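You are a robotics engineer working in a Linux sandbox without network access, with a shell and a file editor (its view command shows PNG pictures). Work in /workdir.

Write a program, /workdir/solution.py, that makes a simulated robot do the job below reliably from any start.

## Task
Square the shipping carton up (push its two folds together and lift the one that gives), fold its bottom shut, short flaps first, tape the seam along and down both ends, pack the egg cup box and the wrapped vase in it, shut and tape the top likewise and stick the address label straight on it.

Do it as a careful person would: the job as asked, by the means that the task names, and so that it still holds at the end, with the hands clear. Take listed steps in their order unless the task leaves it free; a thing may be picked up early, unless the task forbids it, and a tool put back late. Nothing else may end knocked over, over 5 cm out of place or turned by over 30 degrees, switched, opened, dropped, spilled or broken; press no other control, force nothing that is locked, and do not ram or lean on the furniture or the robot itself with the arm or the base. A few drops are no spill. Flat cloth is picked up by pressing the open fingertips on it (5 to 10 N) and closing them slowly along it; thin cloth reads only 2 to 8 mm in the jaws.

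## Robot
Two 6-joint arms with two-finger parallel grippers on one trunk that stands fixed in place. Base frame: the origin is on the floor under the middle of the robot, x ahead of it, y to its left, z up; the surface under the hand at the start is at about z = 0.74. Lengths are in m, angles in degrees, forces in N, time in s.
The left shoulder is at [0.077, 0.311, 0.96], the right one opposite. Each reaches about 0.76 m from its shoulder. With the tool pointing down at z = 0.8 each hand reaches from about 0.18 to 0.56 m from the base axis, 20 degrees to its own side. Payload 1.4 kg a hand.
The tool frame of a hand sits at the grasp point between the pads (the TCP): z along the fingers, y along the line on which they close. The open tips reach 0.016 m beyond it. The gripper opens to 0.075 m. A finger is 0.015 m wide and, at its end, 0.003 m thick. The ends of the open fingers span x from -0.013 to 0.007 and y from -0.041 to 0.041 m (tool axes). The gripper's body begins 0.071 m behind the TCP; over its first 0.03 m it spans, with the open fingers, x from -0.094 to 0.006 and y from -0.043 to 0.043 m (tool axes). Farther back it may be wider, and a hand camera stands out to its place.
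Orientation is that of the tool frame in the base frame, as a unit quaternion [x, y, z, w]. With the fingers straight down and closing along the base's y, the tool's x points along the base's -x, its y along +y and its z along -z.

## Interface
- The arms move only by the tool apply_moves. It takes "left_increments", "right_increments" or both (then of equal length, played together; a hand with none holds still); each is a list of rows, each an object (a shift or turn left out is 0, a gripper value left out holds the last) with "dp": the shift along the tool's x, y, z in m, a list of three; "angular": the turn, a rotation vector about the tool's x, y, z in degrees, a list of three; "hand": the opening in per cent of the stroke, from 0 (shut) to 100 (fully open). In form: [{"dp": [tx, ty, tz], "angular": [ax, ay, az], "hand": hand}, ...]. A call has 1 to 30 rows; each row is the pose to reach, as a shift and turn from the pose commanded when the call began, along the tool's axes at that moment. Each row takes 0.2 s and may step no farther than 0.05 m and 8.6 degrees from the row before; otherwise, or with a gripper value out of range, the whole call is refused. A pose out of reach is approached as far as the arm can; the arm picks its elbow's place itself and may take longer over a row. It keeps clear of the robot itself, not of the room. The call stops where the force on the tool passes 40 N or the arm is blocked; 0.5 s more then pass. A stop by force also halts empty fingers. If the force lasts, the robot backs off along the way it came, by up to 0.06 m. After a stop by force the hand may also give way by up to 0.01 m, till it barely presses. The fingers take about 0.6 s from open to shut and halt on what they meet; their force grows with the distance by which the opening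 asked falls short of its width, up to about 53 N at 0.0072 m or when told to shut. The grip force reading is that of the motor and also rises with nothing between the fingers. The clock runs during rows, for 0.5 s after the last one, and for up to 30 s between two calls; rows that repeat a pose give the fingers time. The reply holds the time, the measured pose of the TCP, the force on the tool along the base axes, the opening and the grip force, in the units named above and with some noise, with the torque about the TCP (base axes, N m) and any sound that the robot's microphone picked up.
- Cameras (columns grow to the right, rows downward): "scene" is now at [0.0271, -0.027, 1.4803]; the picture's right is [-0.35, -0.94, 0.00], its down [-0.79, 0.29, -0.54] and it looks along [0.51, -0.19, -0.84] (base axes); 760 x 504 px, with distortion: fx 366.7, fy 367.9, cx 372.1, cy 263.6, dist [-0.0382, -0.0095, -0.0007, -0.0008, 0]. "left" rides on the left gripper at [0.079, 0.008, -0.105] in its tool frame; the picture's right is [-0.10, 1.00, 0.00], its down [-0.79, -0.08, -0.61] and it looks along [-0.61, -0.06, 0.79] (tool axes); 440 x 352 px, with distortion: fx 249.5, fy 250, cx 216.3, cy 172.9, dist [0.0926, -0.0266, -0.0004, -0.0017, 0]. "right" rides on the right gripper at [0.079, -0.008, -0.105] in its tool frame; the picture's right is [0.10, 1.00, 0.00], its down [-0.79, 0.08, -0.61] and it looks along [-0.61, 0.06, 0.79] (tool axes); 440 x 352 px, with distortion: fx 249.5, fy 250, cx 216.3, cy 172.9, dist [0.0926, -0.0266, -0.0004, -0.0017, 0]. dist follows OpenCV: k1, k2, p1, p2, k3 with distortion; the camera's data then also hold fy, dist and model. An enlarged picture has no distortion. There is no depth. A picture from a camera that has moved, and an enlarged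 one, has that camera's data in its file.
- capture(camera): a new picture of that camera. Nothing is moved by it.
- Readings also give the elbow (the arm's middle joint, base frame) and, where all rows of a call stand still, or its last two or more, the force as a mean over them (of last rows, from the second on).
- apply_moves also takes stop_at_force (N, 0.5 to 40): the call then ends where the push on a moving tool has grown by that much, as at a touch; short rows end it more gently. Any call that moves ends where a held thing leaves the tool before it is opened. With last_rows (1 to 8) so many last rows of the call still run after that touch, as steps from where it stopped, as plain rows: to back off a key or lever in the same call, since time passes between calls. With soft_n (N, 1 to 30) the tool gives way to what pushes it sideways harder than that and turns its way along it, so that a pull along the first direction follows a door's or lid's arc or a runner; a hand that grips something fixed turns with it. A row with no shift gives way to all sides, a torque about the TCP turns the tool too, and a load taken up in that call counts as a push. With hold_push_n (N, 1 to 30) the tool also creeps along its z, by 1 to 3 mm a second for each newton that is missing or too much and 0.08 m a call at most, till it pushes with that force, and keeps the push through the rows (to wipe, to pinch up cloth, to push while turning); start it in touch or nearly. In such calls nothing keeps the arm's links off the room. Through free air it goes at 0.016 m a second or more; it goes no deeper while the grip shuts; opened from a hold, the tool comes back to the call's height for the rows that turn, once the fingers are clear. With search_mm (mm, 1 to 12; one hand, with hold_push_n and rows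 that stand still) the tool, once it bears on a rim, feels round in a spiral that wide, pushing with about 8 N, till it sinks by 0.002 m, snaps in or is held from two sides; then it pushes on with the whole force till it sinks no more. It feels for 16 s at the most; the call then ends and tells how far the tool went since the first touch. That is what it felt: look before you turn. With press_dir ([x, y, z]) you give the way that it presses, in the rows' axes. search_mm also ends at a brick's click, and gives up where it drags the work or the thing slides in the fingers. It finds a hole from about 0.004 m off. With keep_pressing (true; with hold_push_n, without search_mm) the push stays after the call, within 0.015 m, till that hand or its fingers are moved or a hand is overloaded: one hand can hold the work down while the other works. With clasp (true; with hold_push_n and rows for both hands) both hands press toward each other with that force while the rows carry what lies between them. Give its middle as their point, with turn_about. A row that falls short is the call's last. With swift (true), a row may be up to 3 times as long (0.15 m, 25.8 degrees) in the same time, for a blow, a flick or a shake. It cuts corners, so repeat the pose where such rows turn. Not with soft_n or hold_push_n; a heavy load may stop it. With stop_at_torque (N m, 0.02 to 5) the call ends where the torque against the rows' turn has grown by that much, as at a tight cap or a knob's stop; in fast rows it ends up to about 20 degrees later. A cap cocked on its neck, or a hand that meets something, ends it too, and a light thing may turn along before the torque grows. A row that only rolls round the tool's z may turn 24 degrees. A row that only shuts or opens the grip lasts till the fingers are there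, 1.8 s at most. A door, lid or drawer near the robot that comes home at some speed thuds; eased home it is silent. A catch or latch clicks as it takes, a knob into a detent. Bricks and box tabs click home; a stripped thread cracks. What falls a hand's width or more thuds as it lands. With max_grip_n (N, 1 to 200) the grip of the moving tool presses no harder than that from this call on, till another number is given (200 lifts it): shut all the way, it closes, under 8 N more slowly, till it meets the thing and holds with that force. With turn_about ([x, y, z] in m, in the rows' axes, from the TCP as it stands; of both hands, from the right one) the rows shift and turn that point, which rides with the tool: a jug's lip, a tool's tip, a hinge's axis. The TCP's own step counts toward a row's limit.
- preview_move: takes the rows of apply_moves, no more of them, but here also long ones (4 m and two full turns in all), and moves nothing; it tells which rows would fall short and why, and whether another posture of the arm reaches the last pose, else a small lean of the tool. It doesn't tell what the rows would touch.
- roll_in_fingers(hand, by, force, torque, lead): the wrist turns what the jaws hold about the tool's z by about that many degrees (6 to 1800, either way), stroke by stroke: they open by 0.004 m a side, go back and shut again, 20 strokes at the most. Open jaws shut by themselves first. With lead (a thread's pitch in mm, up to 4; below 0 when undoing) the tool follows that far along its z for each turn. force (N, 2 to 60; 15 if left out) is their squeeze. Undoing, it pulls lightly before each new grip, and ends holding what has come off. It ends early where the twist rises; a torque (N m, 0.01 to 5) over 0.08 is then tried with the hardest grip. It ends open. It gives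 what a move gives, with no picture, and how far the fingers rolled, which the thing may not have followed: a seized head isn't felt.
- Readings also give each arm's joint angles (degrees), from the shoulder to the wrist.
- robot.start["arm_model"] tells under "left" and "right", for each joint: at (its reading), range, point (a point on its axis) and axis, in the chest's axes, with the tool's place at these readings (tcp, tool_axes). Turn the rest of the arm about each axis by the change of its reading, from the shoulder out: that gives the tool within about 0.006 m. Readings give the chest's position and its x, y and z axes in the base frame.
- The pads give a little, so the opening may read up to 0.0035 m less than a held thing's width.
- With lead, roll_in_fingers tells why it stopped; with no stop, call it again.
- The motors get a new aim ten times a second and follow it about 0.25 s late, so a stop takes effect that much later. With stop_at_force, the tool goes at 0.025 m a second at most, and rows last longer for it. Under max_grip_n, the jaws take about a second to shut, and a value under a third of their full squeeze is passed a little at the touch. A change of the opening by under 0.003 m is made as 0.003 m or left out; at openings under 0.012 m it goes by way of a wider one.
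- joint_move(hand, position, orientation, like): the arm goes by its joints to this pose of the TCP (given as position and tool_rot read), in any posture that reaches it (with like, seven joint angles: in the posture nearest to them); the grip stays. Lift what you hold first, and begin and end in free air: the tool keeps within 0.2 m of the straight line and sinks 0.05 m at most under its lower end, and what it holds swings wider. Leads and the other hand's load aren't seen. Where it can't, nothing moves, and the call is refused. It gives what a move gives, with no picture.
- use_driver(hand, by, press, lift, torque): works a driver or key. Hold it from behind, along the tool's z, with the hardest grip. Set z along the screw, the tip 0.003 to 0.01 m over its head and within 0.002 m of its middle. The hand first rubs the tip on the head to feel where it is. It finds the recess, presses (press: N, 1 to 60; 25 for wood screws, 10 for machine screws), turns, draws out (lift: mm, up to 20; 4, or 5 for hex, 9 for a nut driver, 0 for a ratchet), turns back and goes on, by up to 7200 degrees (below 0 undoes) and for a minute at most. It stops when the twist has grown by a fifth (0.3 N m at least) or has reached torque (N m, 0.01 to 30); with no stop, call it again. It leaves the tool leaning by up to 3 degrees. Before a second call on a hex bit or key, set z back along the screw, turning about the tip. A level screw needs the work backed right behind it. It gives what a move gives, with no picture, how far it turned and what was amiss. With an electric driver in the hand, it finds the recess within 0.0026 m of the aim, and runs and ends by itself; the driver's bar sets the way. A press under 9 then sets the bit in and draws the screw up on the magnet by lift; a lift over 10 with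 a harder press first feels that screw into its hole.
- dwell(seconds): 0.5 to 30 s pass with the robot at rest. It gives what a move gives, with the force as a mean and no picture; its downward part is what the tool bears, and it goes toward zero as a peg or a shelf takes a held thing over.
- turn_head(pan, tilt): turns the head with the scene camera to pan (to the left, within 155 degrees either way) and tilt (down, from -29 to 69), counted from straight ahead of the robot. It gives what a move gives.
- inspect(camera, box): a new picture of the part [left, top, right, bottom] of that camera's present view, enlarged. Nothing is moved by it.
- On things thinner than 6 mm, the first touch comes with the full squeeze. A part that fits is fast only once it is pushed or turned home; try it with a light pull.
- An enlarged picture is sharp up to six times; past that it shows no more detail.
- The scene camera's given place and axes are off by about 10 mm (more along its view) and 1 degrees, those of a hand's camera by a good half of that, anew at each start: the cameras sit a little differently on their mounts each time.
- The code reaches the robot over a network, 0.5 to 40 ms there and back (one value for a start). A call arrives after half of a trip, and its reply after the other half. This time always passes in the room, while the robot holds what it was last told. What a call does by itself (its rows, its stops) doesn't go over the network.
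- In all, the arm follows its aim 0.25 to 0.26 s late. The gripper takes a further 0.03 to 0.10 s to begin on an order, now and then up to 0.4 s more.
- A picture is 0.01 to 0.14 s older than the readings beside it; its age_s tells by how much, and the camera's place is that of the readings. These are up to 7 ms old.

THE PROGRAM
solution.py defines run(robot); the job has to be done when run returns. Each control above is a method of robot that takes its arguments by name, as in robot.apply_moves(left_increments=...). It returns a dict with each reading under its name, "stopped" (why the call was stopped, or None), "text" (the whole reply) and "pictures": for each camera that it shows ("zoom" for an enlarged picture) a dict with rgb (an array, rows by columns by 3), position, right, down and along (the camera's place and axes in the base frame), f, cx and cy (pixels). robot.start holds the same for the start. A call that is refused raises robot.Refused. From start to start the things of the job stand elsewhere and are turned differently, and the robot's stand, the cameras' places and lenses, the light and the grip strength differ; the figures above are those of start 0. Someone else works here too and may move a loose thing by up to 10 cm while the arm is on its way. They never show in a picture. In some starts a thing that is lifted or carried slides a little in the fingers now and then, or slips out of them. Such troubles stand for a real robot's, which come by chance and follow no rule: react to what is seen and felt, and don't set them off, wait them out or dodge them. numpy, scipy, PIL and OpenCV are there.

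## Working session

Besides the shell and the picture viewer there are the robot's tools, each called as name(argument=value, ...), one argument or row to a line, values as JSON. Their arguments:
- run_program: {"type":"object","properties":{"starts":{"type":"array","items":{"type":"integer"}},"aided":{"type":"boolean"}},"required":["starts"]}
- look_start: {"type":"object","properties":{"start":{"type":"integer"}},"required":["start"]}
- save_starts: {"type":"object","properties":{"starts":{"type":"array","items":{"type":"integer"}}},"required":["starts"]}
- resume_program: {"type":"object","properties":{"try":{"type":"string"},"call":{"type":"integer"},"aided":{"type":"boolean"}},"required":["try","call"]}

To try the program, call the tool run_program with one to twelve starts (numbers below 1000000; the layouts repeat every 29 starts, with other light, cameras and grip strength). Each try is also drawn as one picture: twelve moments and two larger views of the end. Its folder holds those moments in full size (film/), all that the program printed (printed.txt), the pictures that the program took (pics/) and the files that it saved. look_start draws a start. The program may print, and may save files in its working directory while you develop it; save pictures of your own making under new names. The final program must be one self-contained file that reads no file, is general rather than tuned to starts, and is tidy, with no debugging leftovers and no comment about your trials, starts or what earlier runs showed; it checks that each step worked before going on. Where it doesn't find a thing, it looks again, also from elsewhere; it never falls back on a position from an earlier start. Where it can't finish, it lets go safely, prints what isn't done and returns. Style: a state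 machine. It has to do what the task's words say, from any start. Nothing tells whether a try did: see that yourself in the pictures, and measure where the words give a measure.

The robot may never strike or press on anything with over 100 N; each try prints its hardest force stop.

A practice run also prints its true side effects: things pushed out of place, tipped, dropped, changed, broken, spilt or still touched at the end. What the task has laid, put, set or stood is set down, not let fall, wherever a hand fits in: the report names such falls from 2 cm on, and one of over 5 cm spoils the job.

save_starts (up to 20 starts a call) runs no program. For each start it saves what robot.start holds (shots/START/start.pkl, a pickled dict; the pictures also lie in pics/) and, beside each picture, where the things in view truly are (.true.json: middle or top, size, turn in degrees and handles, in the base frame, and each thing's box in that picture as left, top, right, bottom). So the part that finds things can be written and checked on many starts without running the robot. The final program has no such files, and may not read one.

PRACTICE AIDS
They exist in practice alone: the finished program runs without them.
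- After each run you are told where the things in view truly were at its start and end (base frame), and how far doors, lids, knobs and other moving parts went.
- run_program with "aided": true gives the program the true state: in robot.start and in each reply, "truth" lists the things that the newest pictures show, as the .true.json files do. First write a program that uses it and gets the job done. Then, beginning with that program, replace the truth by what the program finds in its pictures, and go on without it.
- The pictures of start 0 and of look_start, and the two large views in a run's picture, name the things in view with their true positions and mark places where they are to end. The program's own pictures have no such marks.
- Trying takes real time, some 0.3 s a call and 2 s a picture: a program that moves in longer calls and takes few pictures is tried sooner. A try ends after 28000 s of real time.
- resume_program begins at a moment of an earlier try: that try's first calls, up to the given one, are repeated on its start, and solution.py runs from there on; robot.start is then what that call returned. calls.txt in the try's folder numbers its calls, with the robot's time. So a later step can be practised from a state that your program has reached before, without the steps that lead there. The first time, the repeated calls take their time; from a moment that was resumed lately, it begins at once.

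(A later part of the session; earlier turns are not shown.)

```bash
cd /workdir; cat dev/src/48_eyes.py dev/exp.py dev/harness.py
```

```text
# ------------------------------------------------------------------------------ finding things

class Eyes:
    """Takes pictures and finds the things of the job in them."""

    TILT = 57
    PANS = (0, 20, -20)

    def __init__(self, rig):
        self.rig, self.pan, self.backdrop = rig, None, None
        self.lenses = {name: (shot["f"], shot["cx"], shot["cy"], *shot["rgb"].shape[1::-1])
                       for name, shot in rig.robot.start["pictures"].items()}
        self.mounts, self.greys = collections.defaultdict(lambda: np.zeros(6)), {}

    def picture(self, arm=None, box=None):
        camera = arm.name if arm else "scene"
        box = box or [0, 0, *self.lenses[camera][3:]]
        shot = self.rig.call("inspect", camera=camera, box=box)["pictures"]["zoom"]
        if camera not in self.greys:
            self.greys[camera] = table_grey(shot["rgb"])
        picture = Picture(shot, self.greys[camera], arm)
        picture.place(self.mounts[camera])
        if not arm:
            picture.hide(link for arm in self.rig.arms for link in arm.links())
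        return picture

    def overview(self, pan=0):
        if pan != self.pan:
            self.rig.call("turn_head", pan=pan, tilt=self.TILT)
        picture = self.picture()
        self.pan, self.head = pan, picture.given
        return picture

    def look(self, point, size):
        """An enlarged picture from the head, `size` wide at the point."""
        f, cx, cy, width, height = self.lenses["scene"]
        x, y, z = (point - self.head[0]) @ self.head[1]
        half = min(size * f / z / width, 1) * np.array([width, height]) / 2
        middle = np.clip([cx + f * x / z, cy + f * y / z], half, [width, height] - half)
        return self.picture(box=[int(value) for value in (*(middle - half), *(middle + half))])

    def search(self, name, guesses, measure):
        """Try the guesses that an overview gives, turning the head if none of them holds."""
        for pan in self.PANS:
            for guess in itertools.islice(guesses(self.overview(pan)), 3):
                found = measure(guess)
                if found:
                    if pan:
                        self.overview()
                    return found
        self.overview()
        raise Trouble(f"the {name} is not to be seen")

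    @staticmethod
    def patches(picture, mask, high, length, width):
        """The patches on the table that are of about this size, the likeliest first."""
        def misfit(blob):
            return abs(np.log(max(blob.length, 1e-3) / length)) + abs(np.log(max(blob.width, 1e-3) / width))

        return sorted((blob for blob in picture.blobs(mask, TABLE + high)
                       if 0.1 < blob.centre[0] < 1 and abs(blob.centre[1]) < 0.8 and misfit(blob) < 1),
                      key=misfit)

    # The carton

    def card(self, picture):
        score = picture.coloured(BROWN)
        if self.backdrop and not picture.arm:
            score[picture.borrow(*self.backdrop)] = 0
        return score

    def note_backdrop(self, flat):
        """Remember what else is brown, so that it is not taken for the carton."""
        picture = self.overview()
        other = (picture.coloured(BROWN) > 0) > cv2.dilate(picture.outline(flat.shape()), disc(4))
        self.backdrop = picture, cv2.dilate(other.astype(np.uint8), disc(3))

    def measure_tube(self, guess, free=True):
        picture = self.look(guess.centre + 0.04 * Z, 0.7)
        score, fits = self.card(picture), []
        for angle in (guess.angle, 2, 45, 85) if free else (guess.angle,):
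            fits.append(picture.fit(score, lambda *values: Tube(*values).shape(),
                                    (*guess.point[:2], guess.yaw, angle), (0.03, 0.03, 10, 15 if free else 0.1)))
        fit = max(fits, key=lambda fit: fit.fill - fit.spill)
        if fit.fill < 0.9 or fit.spill > 0.15:
            return None
        tube = Tube(*fit.values)
        return tube if free else self.right_way_round(picture, tube)

    @staticmethod
    def right_way_round(picture, flat):
        """The slits between the flaps of a flat carton show which fold is which."""
        def slit(along):
            across = np.r_[np.linspace(-0.11, -0.065, 12), np.linspace(0.065, 0.11, 12)]
            values = picture.sample(picture.value, np.array(
                [[flat.at(along + step, side, 0.011) for side in across]
                 for step in np.linspace(-0.01, 0.01, 21)]))
            return np.mean(1 - values.min(0) / np.median(values, axis=0))

        if slit(SHORT) > slit(LONG):
            return flat
        return Tube(*flat.at(LONG + SHORT)[:2], wrap(flat.yaw + 180))

    def find_flat(self):
        def guesses(picture):
            for blob in self.patches(picture, self.card(picture) > 0, 0.007, 0.345, 0.25):
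                yield Tube(*(blob.centre - 0.17 * heading(blob.yaw))[:2], blob.yaw)

        return self.search("flat carton", guesses, lambda guess: self.measure_tube(guess, free=False))

    def find_tube(self, guess):
        """The lying carton, however far it is open."""
        def guesses(picture):
            for blob in self.patches(picture, self.card(picture) > 0, 0.05, 0.33, 0.3):
                yield Tube(*(guess.point + blob.centre - guess.centre)[:2], guess.yaw, guess.angle)

        return self.measure_tube(guess) or self.search("carton", guesses, self.measure_tube)

    def measure_box(self, guess):
        def box(x, y, yaw, skew, *flaps):
            return Box(x, y, yaw, guess.high, skew, flaps)

        picture = self.look(guess.at(up=0.11), 0.62)
        score = self.card(picture)
        fit = picture.fit(score, lambda *values: box(*values, guess.skew, *guess.flaps).shape(),
                          (*guess.point[:2], guess.yaw), (0.03, 0.03, 15))
        fit = picture.fit(score, lambda *values: box(*values).shape(),
                          (*fit.values, guess.skew, *guess.flaps), (0.006, 0.006, 4, 3, 14, 14, 14, 14))
        return box(*fit.values) if fit.fill > 0.85 and fit.spill < 0.15 else None

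    def find_box(self, guess):
        def guesses(picture):
            for blob in self.patches(picture, self.card(picture) > 0, guess.high / 2, 0.26, 0.22)[:1]:
                for turn in (0, 45, -45):
                    yield Box(*blob.centre[:2], guess.yaw + turn, guess.high, guess.skew, guess.flaps)

        return self.measure_box(guess) or self.search("standing carton", guesses, self.measure_box)

    # The wares, the label and the tape gun

    @staticmethod
    def wrapping(picture, ware):
        score = picture.coloured(ware.colour)
        if ware is VASE:
            score[picture.coloured(BROWN) > -0.5] = 0
        return score

    def item_guesses(self, picture, ware):
        mask = cv2.morphologyEx((self.wrapping(picture, ware) > 0).astype(np.uint8), cv2.MORPH_OPEN, disc(2))
        if ware is VASE:
            reach = 0.028 * picture.scale(picture.on_plane(np.array(picture.shape[::-1]) / 2, TABLE))
            band = (picture.coloured(BROWN) > -0.5) & (cv2.dilate(mask, disc(reach)) > 0)
            mask = cv2.morphologyEx(mask | band, cv2.MORPH_CLOSE, disc(2))
        for blob in self.patches(picture, mask, 0.025, ware.size[0] + 0.01, ware.size[1] + 0.015):
            yield Item(ware, *blob.centre[:2], blob.yaw)

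    def measure_item(self, guess, picture=None):
        ware = guess.ware
        picture = picture or self.look(guess.centre, 0.35)
        score = self.wrapping(picture, ware)
        fit = max((picture.fit(score, lambda *values: Item(ware, *values).shape(),
                               (*guess.point[:2], guess.yaw + turn), (0.015, 0.015, 20), prior=3)
                   for turn in (0, 60, -60)), key=lambda fit: fit.fill - fit.spill)
        return Item(ware, *fit.values) if fit.fill > 0.72 and fit.spill < 0.2 else None

    def find_item(self, ware):
        return self.search(ware.name, lambda picture: self.item_guesses(picture, ware), self.measure_item)

    def item_under(self, arm, guess):
        """The item as the camera of a hand above it sees it, or None."""
        picture = self.picture(arm)
        for guess in itertools.chain([guess], self.item_guesses(picture, guess.ware)):
            found = self.measure_item(guess, picture)
            if found:
                return found
        return None

    @staticmethod
    def paper(picture, point):
        score = np.maximum(picture.white(), picture.coloured(RED))
        return cv2.morphologyEx(score, cv2.MORPH_CLOSE, disc(0.007 * picture.scale(point)))

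    def measure_label(self, guess):
        picture, high = self.look(guess.centre, 0.3), guess.centre[2] - TABLE
        fit = picture.fit(self.paper(picture, guess.centre), lambda *values: Label(*values, high).shape(),
                          (*guess.point[:2], guess.yaw), (0.015, 0.015, 10), prior=3)
        if fit.fill < 0.88 or fit.spill > 0.2:
            return None
        label = Label(*fit.values, high)
        near, far = picture.sample(picture.coloured(RED), np.array(
            [[label.at(along, across, high) for across in np.linspace(-0.032, 0.032, 17)]
             for along in (-0.05, 0.05)])).mean(1)
        return label if far > near else Label(*label.point[:2], wrap(label.yaw + 180), high)

    def find_label(self):
        def guesses(picture):
            mask = self.paper(picture, np.array([0.45, 0, TABLE])) > 0
            for blob in self.patches(picture, mask, Label.ON_FEEDER, Label.LENGTH, Label.WIDTH):
                yield Label(*blob.centre[:2], blob.yaw)

        return self.search("label", guesses, self.measure_label)

    def measure_gun(self, guess):
        picture = self.look(guess.at(0.05, 0, 0.04), 0.5)
        fit = picture.fit(picture.coloured(RED), lambda *values: Gun(*values).shape(),
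                          (*guess.point[:2], guess.yaw), (0.015, 0.015, 8), prior=3)
        return Gun(*fit.values) if fit.fill > 0.8 and fit.spill < 0.25 else None

    def find_gun(self):
        def guesses(picture):
            score = picture.coloured(RED)
            for hub in self.patches(picture, score > 0, Gun.MIDDLE + 0.025, 0.076, 0.076):
                yield max((Gun(*hub.centre[:2], yaw) for yaw in range(-180, 180, 6)),
                          key=lambda gun: (score * picture.outline(gun.shape())).sum())

        return self.search("tape gun", guesses, self.measure_gun)


class Calibration:
    """Works out how the cameras sit on their mounts and how far the arms are off their readings.

    It uses the flat carton as all three cameras see it, and the fingertips as the head sees them.
    """

    SPREADS = np.r_[0.01, 0.01, 0.015, 1, 1, 1, 0.03, 0.03, 5,
                    np.tile([0.006, 0.006, 0.008, 0.6, 0.6, 0.6,
                             0.2, 0.3, 0.5, 3, 2, 2.5, 0.003, 0.003, 0.0015], 2)]

    def __init__(self, eyes, flat):
        self.eyes, self.flat, self.cartons, self.tips = eyes, flat, [], []

    @staticmethod
    def corners(flat):
        return np.array([flat.at(along, across, 0.005)
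                         for along in (0, LONG + SHORT) for across in (-0.12, 0.12)])

    def add_carton(self, picture):
        def moved(points, values):
            return self.flat.centre + values[:3] + (np.array(points) - self.flat.centre) @ turned(values[3:]).T

        parts = self.flat.shape()
        fit = picture.fit(self.eyes.card(picture), lambda *values: moved(parts, np.array(values)),
                          np.zeros(6), (0.015, 0.015, 0.015, 3, 3, 3), prior=3)
        if fit.fill > 0.9 and fit.spill < 0.1:
            self.cartons.append((picture, picture.project(moved(self.corners(self.flat), fit.values))))

    def add_tip(self, picture, arm):
        offset = finger_offset(picture, arm)
        if offset is not None:
            self.tips.append((picture, arm, arm.reading, picture.project(arm.at(TIP)) + offset))

    def apply(self, steps):
        """Set these errors, and give how far the sightings are then off, in millimetres."""
        values, mounts = steps * self.SPREADS, self.eyes.mounts
        mounts["scene"] = values[:6]
        for arm, own in zip(self.eyes.rig.arms, values[9:].reshape(2, -1)):
            mounts[arm.name] = own[:6]
            arm.calibrate(own[6:12], own[12:])
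        corners = self.corners(Tube(*(values[6:9] + (*self.flat.point[:2], self.flat.yaw))))
        sightings = [(picture, point, pixel) for picture, pixels in self.cartons
                     for point, pixel in zip(corners, pixels)]
        for picture, arm, reading, pixel in self.tips:
            position, axes = arm.true_pose(reading)
            sightings.append((picture, position + axes @ TIP, pixel))
        for picture in {sighting[0] for sighting in sightings}:
            picture.place(mounts[picture.arm.name if picture.arm else "scene"])
        return np.concatenate([1000 * (picture.project(point) - pixel) / picture.scale(point)
                               for picture, point, pixel in sightings])

    def solve(self):
        """Apply the errors that fit best; False, with none applied, if the sightings disagree."""
        def residuals(steps):
            return np.r_[np.arcsinh(self.apply(steps) / 2) * 2, steps]

        none = np.zeros(len(self.SPREADS))
        misses = np.abs(self.apply(least_squares(residuals, none, diff_step=1e-4, ftol=1e-5).x))
        good = len(self.cartons) >= 3 and len(self.tips) >= 4 and np.percentile(misses, 90) < 4
        if not good:
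            self.apply(none)
        return good


from prog import *
from harness import *
def run(robot):
    robot=Proxy(robot); rig=Rig(robot); L,R=rig.arms; eyes=Eyes(rig); T=robot.truth
    rig.fly({a:Goal([0.21,0.56*a.side,1.0],aim(60*a.side,55),0) for a in rig.arms})
    flat=eyes.find_flat(); cal=Calibration(eyes,flat); cal.add_carton(eyes.look(flat.centre,0.65))
    for a in rig.arms:
        az=yaw_of(flat.centre-a.base)
        for roll in(25,-35):
            rig.fly({a:Goal(at_height(flat.centre-0.2*heading(az+roll),0.99),aim(az+roll,85))}); p=eyes.picture(a); cal.add_carton(p); cal.add_tip(p,a)
        rig.fly({a:Goal([0.33,0.36*a.side,1.0],aim(-10*a.side,55),0)})
    for spots in([(0.45,0.13,0.97),(0.45,-0.11,0.97)],[(0.36,0.14,0.84),(0.34,-0.07,0.85)],[(0.58,0.14,0.84),(0.56,-0.06,0.85)],[(0.42,0.48,0.84),(0.52,-0.30,0.95)]):
        rig.fly({a:Goal(s,aim(yaw_of(s-a.base)-45*a.side,20,90*a.side),at=TIP) for a,s in zip(rig.arms,spots)})
        for a in rig.arms: cal.add_tip(eyes.look(a.at(TIP),0.2),a)
    import time; t=time.time(); mm=[]; ap=cal.apply
    def apply(x): mm.append(ap(x)); return mm[-1]
    cal.apply=apply; print(cal.solve(),len(cal.cartons),len(cal.tips),round(time.time()-t,1),np.round(mm[-1]).astype(int).tolist())
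    for a in rig.arms: print(a.offsets,(a.base-a.read_base)*1000,eyes.mounts[a.name])
    globals().update(cal=cal,eyes=eyes,rig=rig); print(eyes.mounts['scene']); rig.wait(0.5)
    for a in rig.arms: a.wanted=(a.position,a.axes)
    rig.fly({a:Goal([0.33,0.36*a.side,1.0],aim(-10*a.side,55)) for a in rig.arms})
    rig.fly({a:Goal([0.21,0.56*a.side,1.0],aim(60*a.side,55),OPEN) for a in rig.arms})
    def cmp(n,p,yaw,per=360):
        t=T.get(n); print(n,t and((p-t['centre'])[:2]*1000).round(1),t and round(wrap(yaw-t['yaw'],per),1))
    f=eyes.find_flat(); cmp('shipping carton',f.at(0.1),f.yaw)
    for w in(EGG_BOX,VASE): f=eyes.find_item(w); cmp(w.name,f.point,f.yaw,180)
    f=eyes.find_label(); cmp('address label',f.point,f.yaw-90)
    f=eyes.find_gun(); cmp('red tape gun',f.at(0.035,0.009),f.yaw+180)
import pickle, json, numpy as np, cv2, os
np.set_printoptions(precision=3,suppress=True,linewidth=170)
class Proxy:
    "counts calls, keeps the newest truth, records replies"
    def __init__(s,robot,n=0):
        s.r=robot; s.n=n; s.truth={}; s.start=robot.start; s.Refused=robot.Refused; s.log=open('replies.pkl','wb') if not getattr(robot,'replay',0) else None; s.take('start',robot.start)
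    def take(s,name,r):
        for t in r.get('truth') or []: s.truth[t['name']]=t
        for line in r.get('text','').splitlines():
            if 'heard' in line and line.replace('rip','').strip(' ,')[-1]!=':': print('  ~',s.n,line[:120])
        if s.log:
            k=dict(r); k['pictures']={c:dict(p,rgb=cv2.imencode('.png',p['rgb'])[1]) for c,p in (r.get('pictures') or {}).items()}
            pickle.dump((name,s.n,k),s.log); s.log.flush()
        s.last=r; return r
    def __getattr__(s,name):
        def f(**k):
            s.n+=1
            return s.take(name,getattr(s.r,name)(**k))
        return f
def replies(folder):
    f=open(folder+'/replies.pkl','rb'); out=[]
    while True:
        try: name,n,r=pickle.load(f)
        except EOFError: return out
        for p in r['pictures'].values(): p['rgb']=cv2.imdecode(p['rgb'],1)
        out.append((name,n,r))
class Replay:
    replay=True; Refused=KeyError
    def __init__(s,folder): s.all=replies(folder); s.start=s.all.pop(0)[2]
    def __getattr__(s,name):
        def f(**k):
            if name!='inspect' and s.all[0][0]=='inspect': return dict(s.last,stopped=None)
            while s.all[0][0]!=name: s.last=s.all.pop(0)[2]
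            r=s.all.pop(0)[2]
            if name!='inspect': s.last=r
            return r
        return f
```

```bash
cd /workdir; cat dev/steps0.py dev/steps1.py
```

```text
from lib import *
def carton(b):
    t=b.truth['shipping carton']; return np.array(t['centre']),t['yaw']
def shift_item(b,name,to,yaw_to):
    L=b.L; t=b.truth[name]; c=np.array(t['centre'])
    def pose(p,yaw):
        best=None
        for lean in range(-50,51,5):
            for sg in(1,-1):
                y=sg*heading(yaw+90); R=frame(rot(y,lean)@-Z,y=y); m=min(L.margin(p,R),L.margin(p+0.08*Z,R))
                if m>10 and (best is None or abs(lean)<best[0]): best=(abs(lean),R)
        return best[1]
    R=pose(c,t['yaw'])
    b.fly(L,c+0.09*Z,R,100); b.go(L,c+0.004*Z); b.show(L); b.jaws(L,0,max_grip_n=20); b.show(L)
    if not b.go(L,c+0.08*Z) or L.width<0.03 and L.gf>0 and not getattr(b,"dry",0):
        b.jaws(L,100); b.go(L,c+0.12*Z); b.go(L,[0.35,0.4,0.95]); b.look(c,0.5); return shift_item(b,name,to,yaw_to)
    R2=rot(Z,yaw_to)@R
    b.go(L,np.r_[to,c[2]+0.08],R2); b.go(L,np.r_[to,c[2]+0.002],speed=0.08); b.jaws(L,100,max_grip_n=200); b.go(L,np.r_[to,c[2]+0.09])
def gun_frame(b):
    t=b.truth['red tape gun']; u=-heading(t['yaw']); v=np.cross(Z,u)
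    return np.array(t['centre'])-0.035*u-0.009*v,u,v
def fetch_gun(b,lean=42,at=0.1,deep=0.012):
    R=b.R; o,u,v=gun_frame(b)
    M=frame(-Z*np.cos(np.radians(lean))+v*np.sin(np.radians(lean)),x=-u); p=o+at*u+0.026*v+deep*M[:,2]
    b.mem['gun_home']=(p,M)
    b.fly(R,p-0.1*M[:,2]+0.03*Z,M,70); b.go(R,p-0.04*M[:,2]+0.005*Z); b.settle(R); b.go(R,p,speed=0.05); b.show(R)
    b.jaws(R,0,max_grip_n=200); b.show(R)
    R.weight=3.7; R.com=np.array([at-0.012,-0.018,0.005])
    b.go(R,p+0.08*Z-0.08*M[:,2],speed=0.08); b.show(R)
    b.mem['roller']=np.array([at+0.106,0.035,-deep])
def gun_pose(az,alpha):
    "tool axes with the gun plane upright, tool pointing along az, handle leaning toward travel"
    return aim(az,0,-alpha)
def tube(b):
    "fold A, ex, ey, opening angle of a tube lying on its front wall"
    t=b.truth['shipping carton']; ex=heading(t['yaw']); A=np.array(t['centre'])-0.1*ex; A[2]=TABLE
    return A,ex,np.cross(Z,ex),b.truth['shipping carton left wall']['now'],t['yaw']
def sin(a): return np.sin(np.radians(a))
def cos(a): return np.cos(np.radians(a))
def overfold(b,top=122,log=True):
    L,R=b.L,b.R; A,ex,ey,th0,yaw=tube(b); B=A+0.202*ex+0.002*Z
    ML=rot(ey,-58)@aim(yaw+90,62,0); MR=rot(ey,8)@aim(yaw+90,52,0)
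    FACE=np.array([-0.003,0.010,-0.014]); EDGE=np.array([-0.003,0.003,0.016])
    def push(th,gap=0,k=1):
        w=cos(th)*ex+sin(th)*Z; r=0.143 if th<77 else 0.113
        d=unit(0.2*ex+r*w); tau=min(0.4,0.009*(th-th0)+0.05); F=-k*d*tau/(r*np.linalg.norm(np.cross(w,d)))
        return Goal(B+r*w+gap*ex,MR,0,push=F,at=FACE if th<77 else EDGE)
    g=push(th0,0.03,0)
    b.move({L:Goal(A-0.04*ex+0.1*Z,ML,0,at=EDGE),R:Goal(g.p+0.08*Z,MR,0,at=FACE)},swing=True,speed=0.22,turn=40)
    b.move({L:Goal(A-0.015*ex+0.015*Z,at=EDGE),R:g}); b.settle(L,R)
    b.go(L,A-0.012*ex,at=EDGE,speed=0.03); b.go(L,at=EDGE,push=-8*Z)
    def rep(th):
        if log: b.snap(f'o{th}',A+0.08*ex+0.05*Z,0.55); print(th,tube(b)[3],tube(b)[0],b.truth['shipping carton']['tilt'],R.force,R.at(EDGE)-R.aimed(EDGE))
    B=B-0.012*ex
    b.move({R:push(th0)},speed=0.05); rep(int(th0))
    b.move(*[{R:push(t)} for t in range(int(th0)+10,96,10)],speed=0.08); rep(90)
    b.move(*[{R:push(t)} for t in(100,110,top)],speed=0.08); rep(top)
    b.move(*[{R:push(t,0,f)} for t,f in((105,0.6),(90,0.3),(78,0))],{R:push(78,0.05,0),L:Goal(A-0.06*ex+0.03*Z,at=EDGE)},speed=0.08)
    b.go(L,A-0.14*ex+0.2*Z,aim(0,70),at=EDGE,swing=True); rep(0)
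def shove(b,to):
    L=b.L; A,ex,ey,th0,yaw=tube(b); M=rot(ey,-15)@aim(-90,90,0); to=np.r_[to,TABLE]; turn=rot(Z,-90-yaw)
    M=rot(Z,yaw+90)@aim(-90,60,180)
    b.fly(L,A-0.05*ex+0.1*Z,M,100,at=TIP); b.go(L,A-0.02*ex+0.018*Z,at=TIP); b.go(L,A+0.01*ex+0.018*Z,at=TIP,speed=0.06)
    b.go(L,to+0.008*(turn@ex)+0.018*Z,turn@M,at=TIP,speed=0.08); b.go(L,to+0.05*Y+0.05*Z,at=TIP)
def vfold(b,top=137,hold=20):
    L,R=b.L,b.R; A,ex,ey,th0,yaw=tube(b); B=A+0.202*ex+0.002*Z
    ML=rot(ey,-58)@aim(yaw+90,62,0); EDGE=np.array([-0.003,0.003,0.016]); half=0.022
    def push(th,gap=0,k=1):
        w=cos(th)*ex+sin(th)*Z; C=B+0.142*w; be=th/2; d=-cos(be)*ex-sin(be)*Z
        fd=-unit(0.2*ex+0.14*w) if th<100 else -cos(fb:=min(88,42+1.5*(th-100)))*ex-sin(fb)*Z
        tau=min(0.45,0.009*(th-th0)+0.05); F=k*fd*tau/(0.14*np.linalg.norm(np.cross(w,fd)))
        return Goal(C+(half*cos(be)/sin(be)-gap)*d,rot(ey,90-be)@aim(yaw+90,78,0),2*half/0.075*100,push=F,at=TIP)
    g=push(th0,0.06,0)
    b.move({L:Goal(A-0.04*ex+0.06*Z,ML,0,at=EDGE),R:Goal(g.p+0.05*Z,g.R,g.grip,at=TIP)},swing=True,speed=0.22,turn=40)
    b.move({L:Goal(A-0.015*ex+0.015*Z,at=EDGE),R:g}); b.settle(L,R)
    b.go(L,A-0.012*ex,at=EDGE,speed=0.03); b.go(L,at=EDGE,push=-8*Z)
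    def rep(th):
        b.snap(f'v{th}',A+0.08*ex+0.05*Z,0.55); print(th,tube(b)[3],tube(b)[0],b.truth['shipping carton']['tilt'],R.force,R.at(TIP)-R.aimed(TIP))
    B=B-0.012*ex
    b.move({R:push(th0)},speed=0.05); rep(int(th0))
    b.move(*[{R:push(t)} for t in np.linspace(th0,118,6)[1:]],speed=0.08); rep(118)
    b.move({R:push(126),L:Goal(A-0.014*ex+0.004*Z,at=EDGE)},{R:push(132),L:Goal(A-0.08*ex+0.01*Z,at=EDGE)},{R:push(top),L:Goal(A-0.14*ex+0.03*Z,at=EDGE)},speed=0.1)
    b.go(R,push=-20*Z-1.5*ex,at=TIP); [b.call("dwell",seconds=min(30,hold-t)) for t in range(0,hold,30)]
    rep(top)
    b.move(*[{R:push(t,0,f)} for t,f in((132,0.6),(120,0.3),(105,0))],{R:push(95,0.06,0)},speed=0.08); rep(0)
def turn_box(b,c,yaw,far,to,yaw_to,g=24,f=9,dbg=True):
    "pinch the short walls at c, `far` before the edge that stays down; roll the near end up; set down over `to`"
    L,R=b.L,b.R; c=np.array(c,float); h0=c[2]-TABLE; to=np.r_[to,TABLE+far]
    def leg(c,yaw,pitch,gap=0,f=0):
        ex=heading(yaw); u=cos(pitch)*np.cross(Z,ex)-sin(pitch)*Z; out={}
        for h,n in((L,ex),(R,-ex)):
            out[h]=Goal(c-(0.105+gap)*n,frame(sin(g)*u+cos(g)*n,x=-u),0,push=f*n+(f>0)*0.3*Z,at=TIP)
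        return out
    b.move(leg(c+0.1*Z,yaw,50,0.04),swing=True,speed=0.22,turn=40); b.move(leg(c,yaw,35,0.03)); b.settle(L,R)
    b.move(leg(c,yaw,35),leg(c,yaw,35,0,f),speed=0.04); b.show(L,R)
    r=np.hypot(far,h0); a0=np.degrees(np.arctan2(h0,far))
    for part in((10,20,30,45),(60,75,90)):
        b.move(*[leg(np.r_[(c+(to-c)*a/90)[:2],TABLE+r*sin(a0+a)+0.004],yaw+(yaw_to-yaw)*a/90,35+a*0.92,0,f) for a in part],speed=0.08,turn=25)
        if dbg: b.show(L,R); b.snap('turn',to,0.7); print(b.tr('shipping carton'))
    b.move(leg(to-0.003*Z,yaw_to,118,0,f),leg(to,yaw_to,118),leg(to,yaw_to,118,0.03),speed=0.04); b.move(leg(to+0.03*Z,yaw_to,80,0.08))
    b.snap('down',to,0.7); print(b.tr('shipping carton'),b.angles())
def stand_up(b,to=(0.42,0.0),dbg=True):
    R=b.R; A,ex,ey,th,yaw=tube(b); top=A+(0.1+0.14*cos(th))*ex+(0.14*sin(th)+0.0035)*Z
    p0=top-0.105*ey+0.018*ex; p1=np.array([to[0]+0.071,to[1]-0.018,0]); M0=aim(yaw+90+50,0,-90)
    def pose(a,bend,dz=0):
        t=a/90; y=yaw+(-90-yaw)*t; p=p0+(p1-p0)*t; p[2]=TABLE+np.hypot(0.228,0.143)*sin(32.1+a)+dz
        return Goal(p,rot(-heading(y),a+bend)@rot(Z,y-yaw)@M0)
    g=pose(0,22,0.006); back=-0.06*ey+0.018*Z
    b.go(b.L,[0.35,0.35,0.95],aim(0,70),swing=True)
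    b.fly(R,g.p+back+0.06*ex+0.04*Z,rot(-ex,12)@g.R,60); b.go(R,g.p+0.75*back+0.03*ex,rot(-ex,8)@g.R); b.settle(R); b.go(R,g.p,g.R,speed=0.06); b.settle(R); b.show(R)
    b.jaws(R,0,max_grip_n=25); b.show(R); b.snap('pinch',top,0.6); R.weight=0.6
    for part in((10,20,30,45),(60,75,90)):
        b.move(*[{R:pose(a,max(12,22-a/3))} for a in part],speed=0.08,turn=25)
        if dbg: b.show(R); b.snap('turn',top,0.7); print(b.tr('shipping carton'))
    R.weight=0; b.move({R:pose(90,0,-0.003)},speed=0.04); b.jaws(R,50,max_grip_n=200); b.go(R,R.wp-0.07*R.wR[:,2]); b.go(R,[0.35,-0.25,1.0],aim(0,60),swing=True)
    b.snap('down',top,0.7); print(b.tr('shipping carton'),b.angles())
def box(b):
    "centre of a standing carton on the table, long axis pointing right"
    if getattr(b,'dry',0) and 'expect' in b.mem:
        x,y,yaw,top=b.mem['expect']; return np.array([x,y,TABLE]),heading(yaw),heading(yaw+90),top,yaw
    l,r=(np.array(b.truth[f'shipping carton {s} wall']['centre']) for s in('left','right'))
    ex=unit((r-l)*[1,1,0]); ex=ex if ex[1]<0 else -ex; c=(l+r)/2; top=c[2]+0.055; c[2]=TABLE
    return c,ex,np.cross(Z,ex),top,np.degrees(np.arctan2(ex[1],ex[0]))
def short_flaps(b,last=150,hold=15,r=0.045):
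    L,R=b.L,b.R; c,ex,ey,top,yaw=box(b)
    def leg(ph,f=0,gap=0,dz=0):
        out={}; pitch=np.interp(ph,[0,90,130],[40,55,60])
        for h,n,off in((L,ex,-0.004),(R,-ex,0.004)):
            w=sin(ph)*n+cos(ph)*Z; d=cos(ph)*n-sin(ph)*Z; p=c-0.1*n+off*ey; p[2]=top+dz
            M=frame((cos(pitch)*n-sin(pitch)*Z)*cos(14)+ey*sin(14),x=-sin(pitch)*n-cos(pitch)*Z)
            out[h]=Goal(p+r*w-(0.004+gap)*d,M,0,push=f*d,at=[0.003,0,0.016])
        return out
    def rep(t): b.snap(t,c+0.15*Z,0.55); print(t,b.angles(),box(b)[0]); b.show(L,R); print(L.pushing(),R.pushing())
    b.move(leg(0,0,0.05,0.04),swing=True,speed=0.22,turn=40); b.move(leg(0,0,0.02)); b.settle(L,R)
    b.move(leg(0),speed=0.04)
    b.track(leg(10,1),leg(20,1.5),leg(30,2),leg(45,2),speed=0.04); rep('s45')
    b.track(leg(60,2.5),leg(75,3),leg(90,3),speed=0.04); rep('s90')
    b.track(leg(105,3),leg(120,3.5),leg(135,4),speed=0.04); rep('s135')
    b.track(leg(last,4.5),leg(last,4.5),speed=0.04); rep('slast'); b.call('dwell',seconds=hold); rep('sheld')
    L.bias*=0; R.bias*=0
    b.move(leg(130,2),leg(110,1),leg(90,0),leg(70,0,0.02),leg(30,0,0.05,0.04),speed=0.08); rep('sfree')
def long_flaps(b,hold=10):
    L,R=b.L,b.R; c,ex,ey,top,yaw=box(b)
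    def on(x,z,f=0):
        out={}; ph=max(0,np.degrees(np.arctan2(x,z)))
        for h,n,az,s,thick in((L,-ey,yaw,0.004,0.005*cos(ph)),(R,ey,yaw+180-30,0,0)):
            p=c+(x-0.075-thick)*n+s*ex; p[2]=top+0.003+z
            out[h]=Goal(p,aim(az,35),0,push=f*(cos(ph)*n-sin(ph)*Z),at=TIP)
        return out
    def rep(t='l'):
        b.snap(t,c+0.15*Z,0.55); c2,e2,n2,_,y2=box(b); print(t,b.angles(),c2,round(y2),'tilt',b.truth['shipping carton']['tilt'],*[np.round([(h.at(TIP)-c2)@n2,h.at(TIP)[2]-top],3) for h in(L,R)],L.pushing().round(1),R.pushing().round(1))
    L.bias*=0; R.bias*=0
    b.move(on(-0.03,0.09),speed=0.15,turn=40); b.move(on(-0.025,0.046)); b.settle(L,R)
    b.track(on(-0.01,0.046),on(0,0.046),speed=0.04)
    arc=[(0.008,0.046,3),(0.02,0.045,5),(0.032,0.041,5.5),(0.043,0.032,5.5),(0.05,0.022,5.5),(0.053,0.011,5.5),(0.053,0.002,6)]
    b.track(*[on(*k) for k in arc],speed=0.04,tries=2,each=rep)
    b.move(on(0.053,0,8)); rep()
    b.call('dwell',seconds=hold)
    L.bias*=0; R.bias*=0
    b.move(*[on(*k) for k in((0.05,0.012,2),(0.045,0.03,0),(0.035,0.07))],speed=0.08); b.move({L:Goal(L.wp-0.13*ex+0.02*Z),R:Goal(R.wp+0.15*ex+0.03*Z)}); rep('lfree')
def roller_in_hand(b):
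    R=b.R; t=b.truth['red tape gun']; c=R.R.T@(np.array(t['centre'])-R.p); h=R.R.T@(np.array(t['handles'][0])-R.p)
    u=unit((h-c)*[1,0,1]); return c-0.141*u+0.052*Y,u,c,h
def hold_seam(b,at,f=14,first=True):
    L=b.L; c,ex,ey,top,yaw=b.mem['box']; p=c+at*ex; p[2]=top+0.004; M=aim(yaw,50)
    if first:
        b.go(L,p+0.07*Z-0.03*ex,M,60,at=TIP); b.go(L,p+0.04*Z,at=TIP); b.settle(L)
    b.go(L,p+0.02*Z,at=TIP,speed=0.05); b.go(L,p,at=TIP,push=-f*Z,speed=0.04)
def taper(b):
    "goal maker: roller centre at (s along ex, z over the top), lean, push (toward travel, down)"
    c,ex,ey,top,yaw=b.mem['box']; rl,u=b.mem['roller'],b.mem['u']; G=frame(np.cross(-u,Y),y=Y)
    def at(s,z,alpha=0,ft=0,fd=0,side=0):
        p=c+s*ex+side*ey; p[2]=top+0.001+z
        return Goal(p,gun_pose(yaw+90,alpha)@G.T,push=-ft*ex-fd*Z,at=rl)
    def where():
        d=b.R.at(rl)-c; return np.round([d@ex,d[2]+TABLE-top,d@ey],3),np.round(rotvec(b.R.R@b.R.wR.T))
    return at,where
from steps0 import *
def pose(b):
    "centre, ex, ey, yaw of a standing carton; ex points to the far or right end"
    if getattr(b,'dry',0) and 'expect' in b.mem:
        x,y,yaw,top=b.mem['expect']; return np.array([x,y,TABLE]),heading(yaw),heading(yaw+90),top,yaw
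    l,r=(np.array(b.truth[f'shipping carton {s} wall']['centre']) for s in('left','right'))
    ex=unit((r-l)*[1,1,0]); ex=ex if ex@heading(-55)>0 else -ex; c=(l+r)/2; top=c[2]+0.055; c[2]=TABLE
    return c,ex,np.cross(Z,ex),top,np.degrees(np.arctan2(ex[1],ex[0]))
def park(b,*hs):
    b.move({h:Goal([0.33,0.36*h.sg,1.0],aim(-10*h.sg,55)) for h in hs},swing=True,speed=0.22,turn=40)
def swivel(b,to,yaw_to):
    L=b.L; c,ex,ey,top,yaw=pose(b); to=np.r_[to,TABLE]
    def on(t,dz=0,grip=None):
        y=yaw+(yaw_to-yaw)*t; p=c+(to-c)*t+0.0715*heading(y+90)-0.03*heading(y); p[2]=top+0.05+dz
        return {L:Goal(p,aim(y,45),grip)}
    b.move(on(0,0.07,70),swing=True,speed=0.22,turn=40); b.settle(L); b.track(on(0),speed=0.08); b.settle(L)
    b.jaws(L,0,max_grip_n=20); b.show(L)
    b.move(*[on(t) for t in(0.25,0.5,0.75,1)],speed=0.08,turn=25); b.settle(L)
    b.jaws(L,60,max_grip_n=200); b.move(on(1,0.07)); b.mem['expect']=(*to[:2],yaw_to,top)
def long_flaps(b,hold=10,dbg=True):
    L,R=b.L,b.R; c,ex,ey,top,yaw=pose(b)
    def on(x,z,f=0):
        out={}; ph=max(0,np.degrees(np.arctan2(x,z)))
        for h,n in((L,-ey),(R,ey)):
            p=c+(x-0.075-0.002*cos(ph))*n; p[2]=top+0.003+z
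            out[h]=Goal(p,aim(yaw-48*h.sg,35),0,push=f*(cos(ph)*n-sin(ph)*Z),at=TIP)
        return out
    def rep(t='l'):
        if not dbg: return
        b.snap(t,c+0.15*Z,0.55); c2,e2,n2,_,y2=pose(b); print(t,b.angles(),c2[:2],round(y2),'tilt',b.truth['shipping carton']['tilt'],*[np.round([(h.at(TIP)-c2)@n2,h.at(TIP)[2]-top],3) for h in(L,R)],L.pushing().round(1),R.pushing().round(1))
    L.bias*=0; R.bias*=0
    b.move(on(-0.04,0.10),speed=0.2,turn=40,swing=True); b.move(on(-0.025,0.046)); b.settle(L,R)
    b.track(on(-0.01,0.046),on(0,0.046),speed=0.04)
    arc=[(0.008,0.046,3),(0.02,0.045,5),(0.032,0.040,5.5),(0.041,0.031,5.5),(0.047,0.021,5.5),(0.049,0.011,5.5),(0.049,0.002,6)]
    b.track(*[on(*k) for k in arc],speed=0.04,tries=2,each=rep)
    b.move(on(0.049,0,8)); rep()
    b.call('dwell',seconds=hold)
    L.bias*=0; R.bias*=0
    b.move(*[on(*k) for k in((0.046,0.012,2),(0.04,0.03,0),(0.02,0.06),(-0.04,0.09))],speed=0.08); park(b,L,R); rep('lfree')
def hold(b,s,M,grip,side=0,f=14):
    L=b.L; c,ex,ey,top,yaw=b.mem['box']; p=c+s*ex+side*ey; p[2]=top+0.003
    b.move({L:Goal(p+0.075*Z,M,grip,at=TIP)},speed=0.15); b.settle(L)
    b.go(L,p+0.04*Z,at=TIP); b.settle(L); b.go(L,p+0.015*Z,at=TIP,speed=0.05); b.go(L,p,at=TIP,push=-f*Z,speed=0.04)
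def unhold(b):
    L=b.L; b.go(L,at=TIP); b.go(L,L.wp+0.04*Z); L.bias*=0
def tape_start(b,rep):
    L,R=b.L,b.R; c,ex,ey,top,yaw=b.mem['box']; at,where=taper(b); W=0.1155
    b.move({R:at(0.15,0.04)},swing=True,speed=0.15); b.settle(R); b.track({R:at(0.14,-0.055)},speed=0.08); b.settle(R); rep('before')
    b.move({R:at(W,-0.055)},{R:at(W,-0.055,0,5)},speed=0.03); rep('wall')
    b.track({R:at(W,-0.03,0,5)},{R:at(W,-0.008,0,5)},speed=0.03,bearing=True); rep('up')
    b.move({R:at(W,0.002,0,4.5)},{R:at(0.112,0.01,0,3)},{R:at(0.1,0.0125,0,1,0.5)},{R:at(0.09,0.0125,0,0,3)},{R:at(0.085,0.0125,0,0,7)},speed=0.03); rep('over')
    b.track(*[{R:at(s,0.0125,0,0,7)} for s in(0.06,0.035,0.015)],speed=0.04,bearing=True); rep('half')
def tape_end(b,rep):
    L,R=b.L,b.R; c,ex,ey,top,yaw=b.mem['box']; at,where=taper(b); W=0.1155
    unhold(b); b.go(L,c+0.2*ey+0.04*ex+(top-TABLE+0.06)*Z,aim(-65,40),0,at=TIP)
    b.track(*[{R:at(s,0.0125,a,0,7)} for s,a in((-0.01,12),(-0.035,25),(-0.06,38),(-0.085,50))],speed=0.04,turn=20,bearing=True); rep('roll')
    hold(b,0.055,aim(-65,40),0,0.01); rep('held')
def tape_down(b,rep,al=52):
    L,R=b.L,b.R; c,ex,ey,top,yaw=b.mem['box']; at,where=taper(b)
    s,z0,_=where()[0]; z=z0
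    b.move({R:at(s,z0,al,0,4)})
    while z>z0-0.009 and s>-0.16:
        s-=0.006; b.track({R:at(s,z0,al,0,4)},speed=0.03,bearing=True); z=where()[0][1]
    s=where()[0][0]; rep('drop')
    b.move({R:at(s-0.003,z0-0.02,al,0,2)},{R:at(s-0.003,z0-0.03,al,-1,1)},speed=0.03); rep('below')
    b.move({R:at(s-0.003,z0-0.033,al,-4.5)},speed=0.03); rep('turned'); s,z,_=where()[0]
    if z>z0-0.02: print('climbed'); return
    b.track(*[{R:at(s,k,al+3,-5)} for k in np.linspace(z,z0-0.075,3)[1:]],speed=0.03,bearing=True); rep('down'); b.mem['end']=where()[0]
def taping_report(b):
    R=b.R; c,ex,ey,top,yaw=b.mem['box']; at,where=taper(b)
    def rep(t):
        b.snap(t,c+0.16*Z,0.5); d=R.at(roller_in_hand(b)[0])-c; c2=pose(b)
        print(t,*where(),'true',np.round([d@ex,d[2]+TABLE-top,d@ey],3),R.pushing().round(1),c2[0][:2],round(c2[4]))
    return rep
def cut(b,rep):
    L,R=b.L,b.R; at,where=taper(b); s,z,_=b.mem['end']; keep=R.bias.copy()
    for a in(46,39,32,25):
        b.track({R:at(s,z,a,-5)},speed=0.03,turn=15,bearing=True)
        if 'snap' in b.last.get('text',''): break
    print('cut at',a); R.bias=keep
    b.move({R:at(s,z,a)},{R:at(s-0.04,z+0.01,a)},speed=0.04); unhold(b); b.go(L,L.wp+0.15*Y+0.04*Z); park(b,L)
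    b.move({R:at(s-0.04,0.06,20)},speed=0.1)
def gun_home(b):
    R=b.R; p,M=b.mem['gun_home']; R.bias*=0
    b.fly(R,[0.45,-0.3,1.1],gun_pose(30,0)); b.fly(R,p+0.08*Z-0.06*M[:,2],M); b.settle(R); b.snap('carry',p,0.5)
    b.go(R,p+0.06*Z,speed=0.04); b.show(R); b.snap('edge',p,0.5); b.jaws(R,0,max_grip_n=8); R.weight=1.5
    b.go(R,p+0.03*Z,speed=0.03); b.show(R); b.snap('edge',p,0.5); R.weight=0; R.bias*=0
    b.go(R,p+0.004*Z,speed=0.03); b.show(R); b.jaws(R,70,max_grip_n=200); b.go(R,p-0.04*M[:,2]+0.02*Z,speed=0.05); b.go(R,p-0.09*M[:,2]+0.06*Z); park(b,R)
    b.snap('home',p,0.5); print(b.tr('red tape gun'))
def twist(b,to,yaw_to,f=3):
    L,R=b.L,b.R; c,ex,ey,top,yaw=pose(b); to=np.r_[to,TABLE]
    def on(t,dz=0,f=0):
        out={}
        for h in(L,R):
            p=c+(to-c)*t-0.065*h.sg*heading(yaw+(yaw_to-yaw)*t); p[2]=top+dz
            out[h]=Goal(p,aim(-50*h.sg,50),0,push=-f*Z,at=TIP)
        return out
    b.move(on(0,0.05),swing=True,speed=0.22,turn=40); b.settle(L,R); b.move(on(0,0.01),on(0),on(0,0,f),speed=0.04)
    b.track(*[on(t,0,f) for t in(0.2,0.4,0.6,0.8,1,1)],speed=0.06,bearing=True); b.show(L,R)
    L.bias*=0; R.bias*=0; b.move(on(1),on(1,0.06)); b.mem['expect']=(*to[:2],yaw_to,top)
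def clasp(c,yaw,pitch,g,gap=0,f=0,b=None,half=0.0745):
    ex,ey=heading(yaw),heading(yaw+90); u=cos(pitch)*ex-sin(pitch)*Z; out={}
    for h,n in((b.L,-ey),(b.R,ey)):
        out[h]=Goal(c-(half+gap)*n,frame(sin(g)*u+cos(g)*n,x=-u),0,push=f*n+(f>0)*0.45*Z,at=TIP)
    return out
def turn_over(b,to=(0.43,0.0),f=9,g=32,dbg=True):
    L,R=b.L,b.R; c,ex,ey,top,yaw=pose(b); to=np.r_[to,TABLE]; h=0.119
    on=lambda p,yaw,pitch,gap=0,f=0:clasp(p,yaw,pitch,g,gap,f,b)
    def rep(t):
        if dbg: b.snap(t,to+0.1*Z,0.55); b.show(L,R); print(t,b.tr('shipping carton'))
    L.bias*=0; R.bias*=0
    def side(p,yaw,gap=0,f=0): return {k:Goal(p+k.sg*(0.0765+gap)*heading(yaw+90),aim(yaw-58*k.sg,40),0,push=-k.sg*f*heading(yaw+90),at=TIP) for k in(L,R)}
    b.move(side(c+(h+0.1)*Z,yaw,0.05),swing=True,speed=0.22,turn=40); b.move(side(c+h*Z,yaw,0.025)); b.settle(L,R)
    b.move(side(c+h*Z,yaw),side(c+h*Z,yaw,0,3),speed=0.04)
    b.track(*[side(c+(to-c)*t+h*Z,yaw*(1-t),0,3) for t in(0.5,1,1)],speed=0.06,turn=20,bearing=True); rep('swung')
    b.move(side(to+h*Z,0),side(to+h*Z,0,0.025),speed=0.05)
    for h0,h1 in((h,0.1035),(0.1035,0.181-h)):
        L.bias*=0; R.bias*=0
        b.move(on(to+h0*Z,0,30,0.02),turn=40); b.settle(L,R); b.move(on(to+h0*Z,0,30),on(to+h0*Z,0,30,0,f),speed=0.04); rep('clasp')
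        r=np.hypot(h0,h1); a0=np.degrees(np.arctan2(h0,h1))
        b.move(*[on(to+(r*sin(a0+a)+0.01)*Z,0,30+a,0,f) for a in(0,15,30,45)],speed=0.06,turn=25); rep('half')
        b.move(*[on(to+(r*sin(a0+a)+0.01)*Z,0,30+a,0,f) for a in(60,75,90)],speed=0.06,turn=25); rep('full')
        b.move(on(to+(h1-0.002)*Z,0,120,0,f),on(to+h1*Z,0,120),on(to+h1*Z,0,120,0.02),speed=0.04)
    b.move(on(to+(h1+0.03)*Z,0,80,0.05),on(to+0.25*Z,0,60,0.08)); park(b,L,R); rep('up'); b.mem['expect']=(*to[:2],0,0.85)
```

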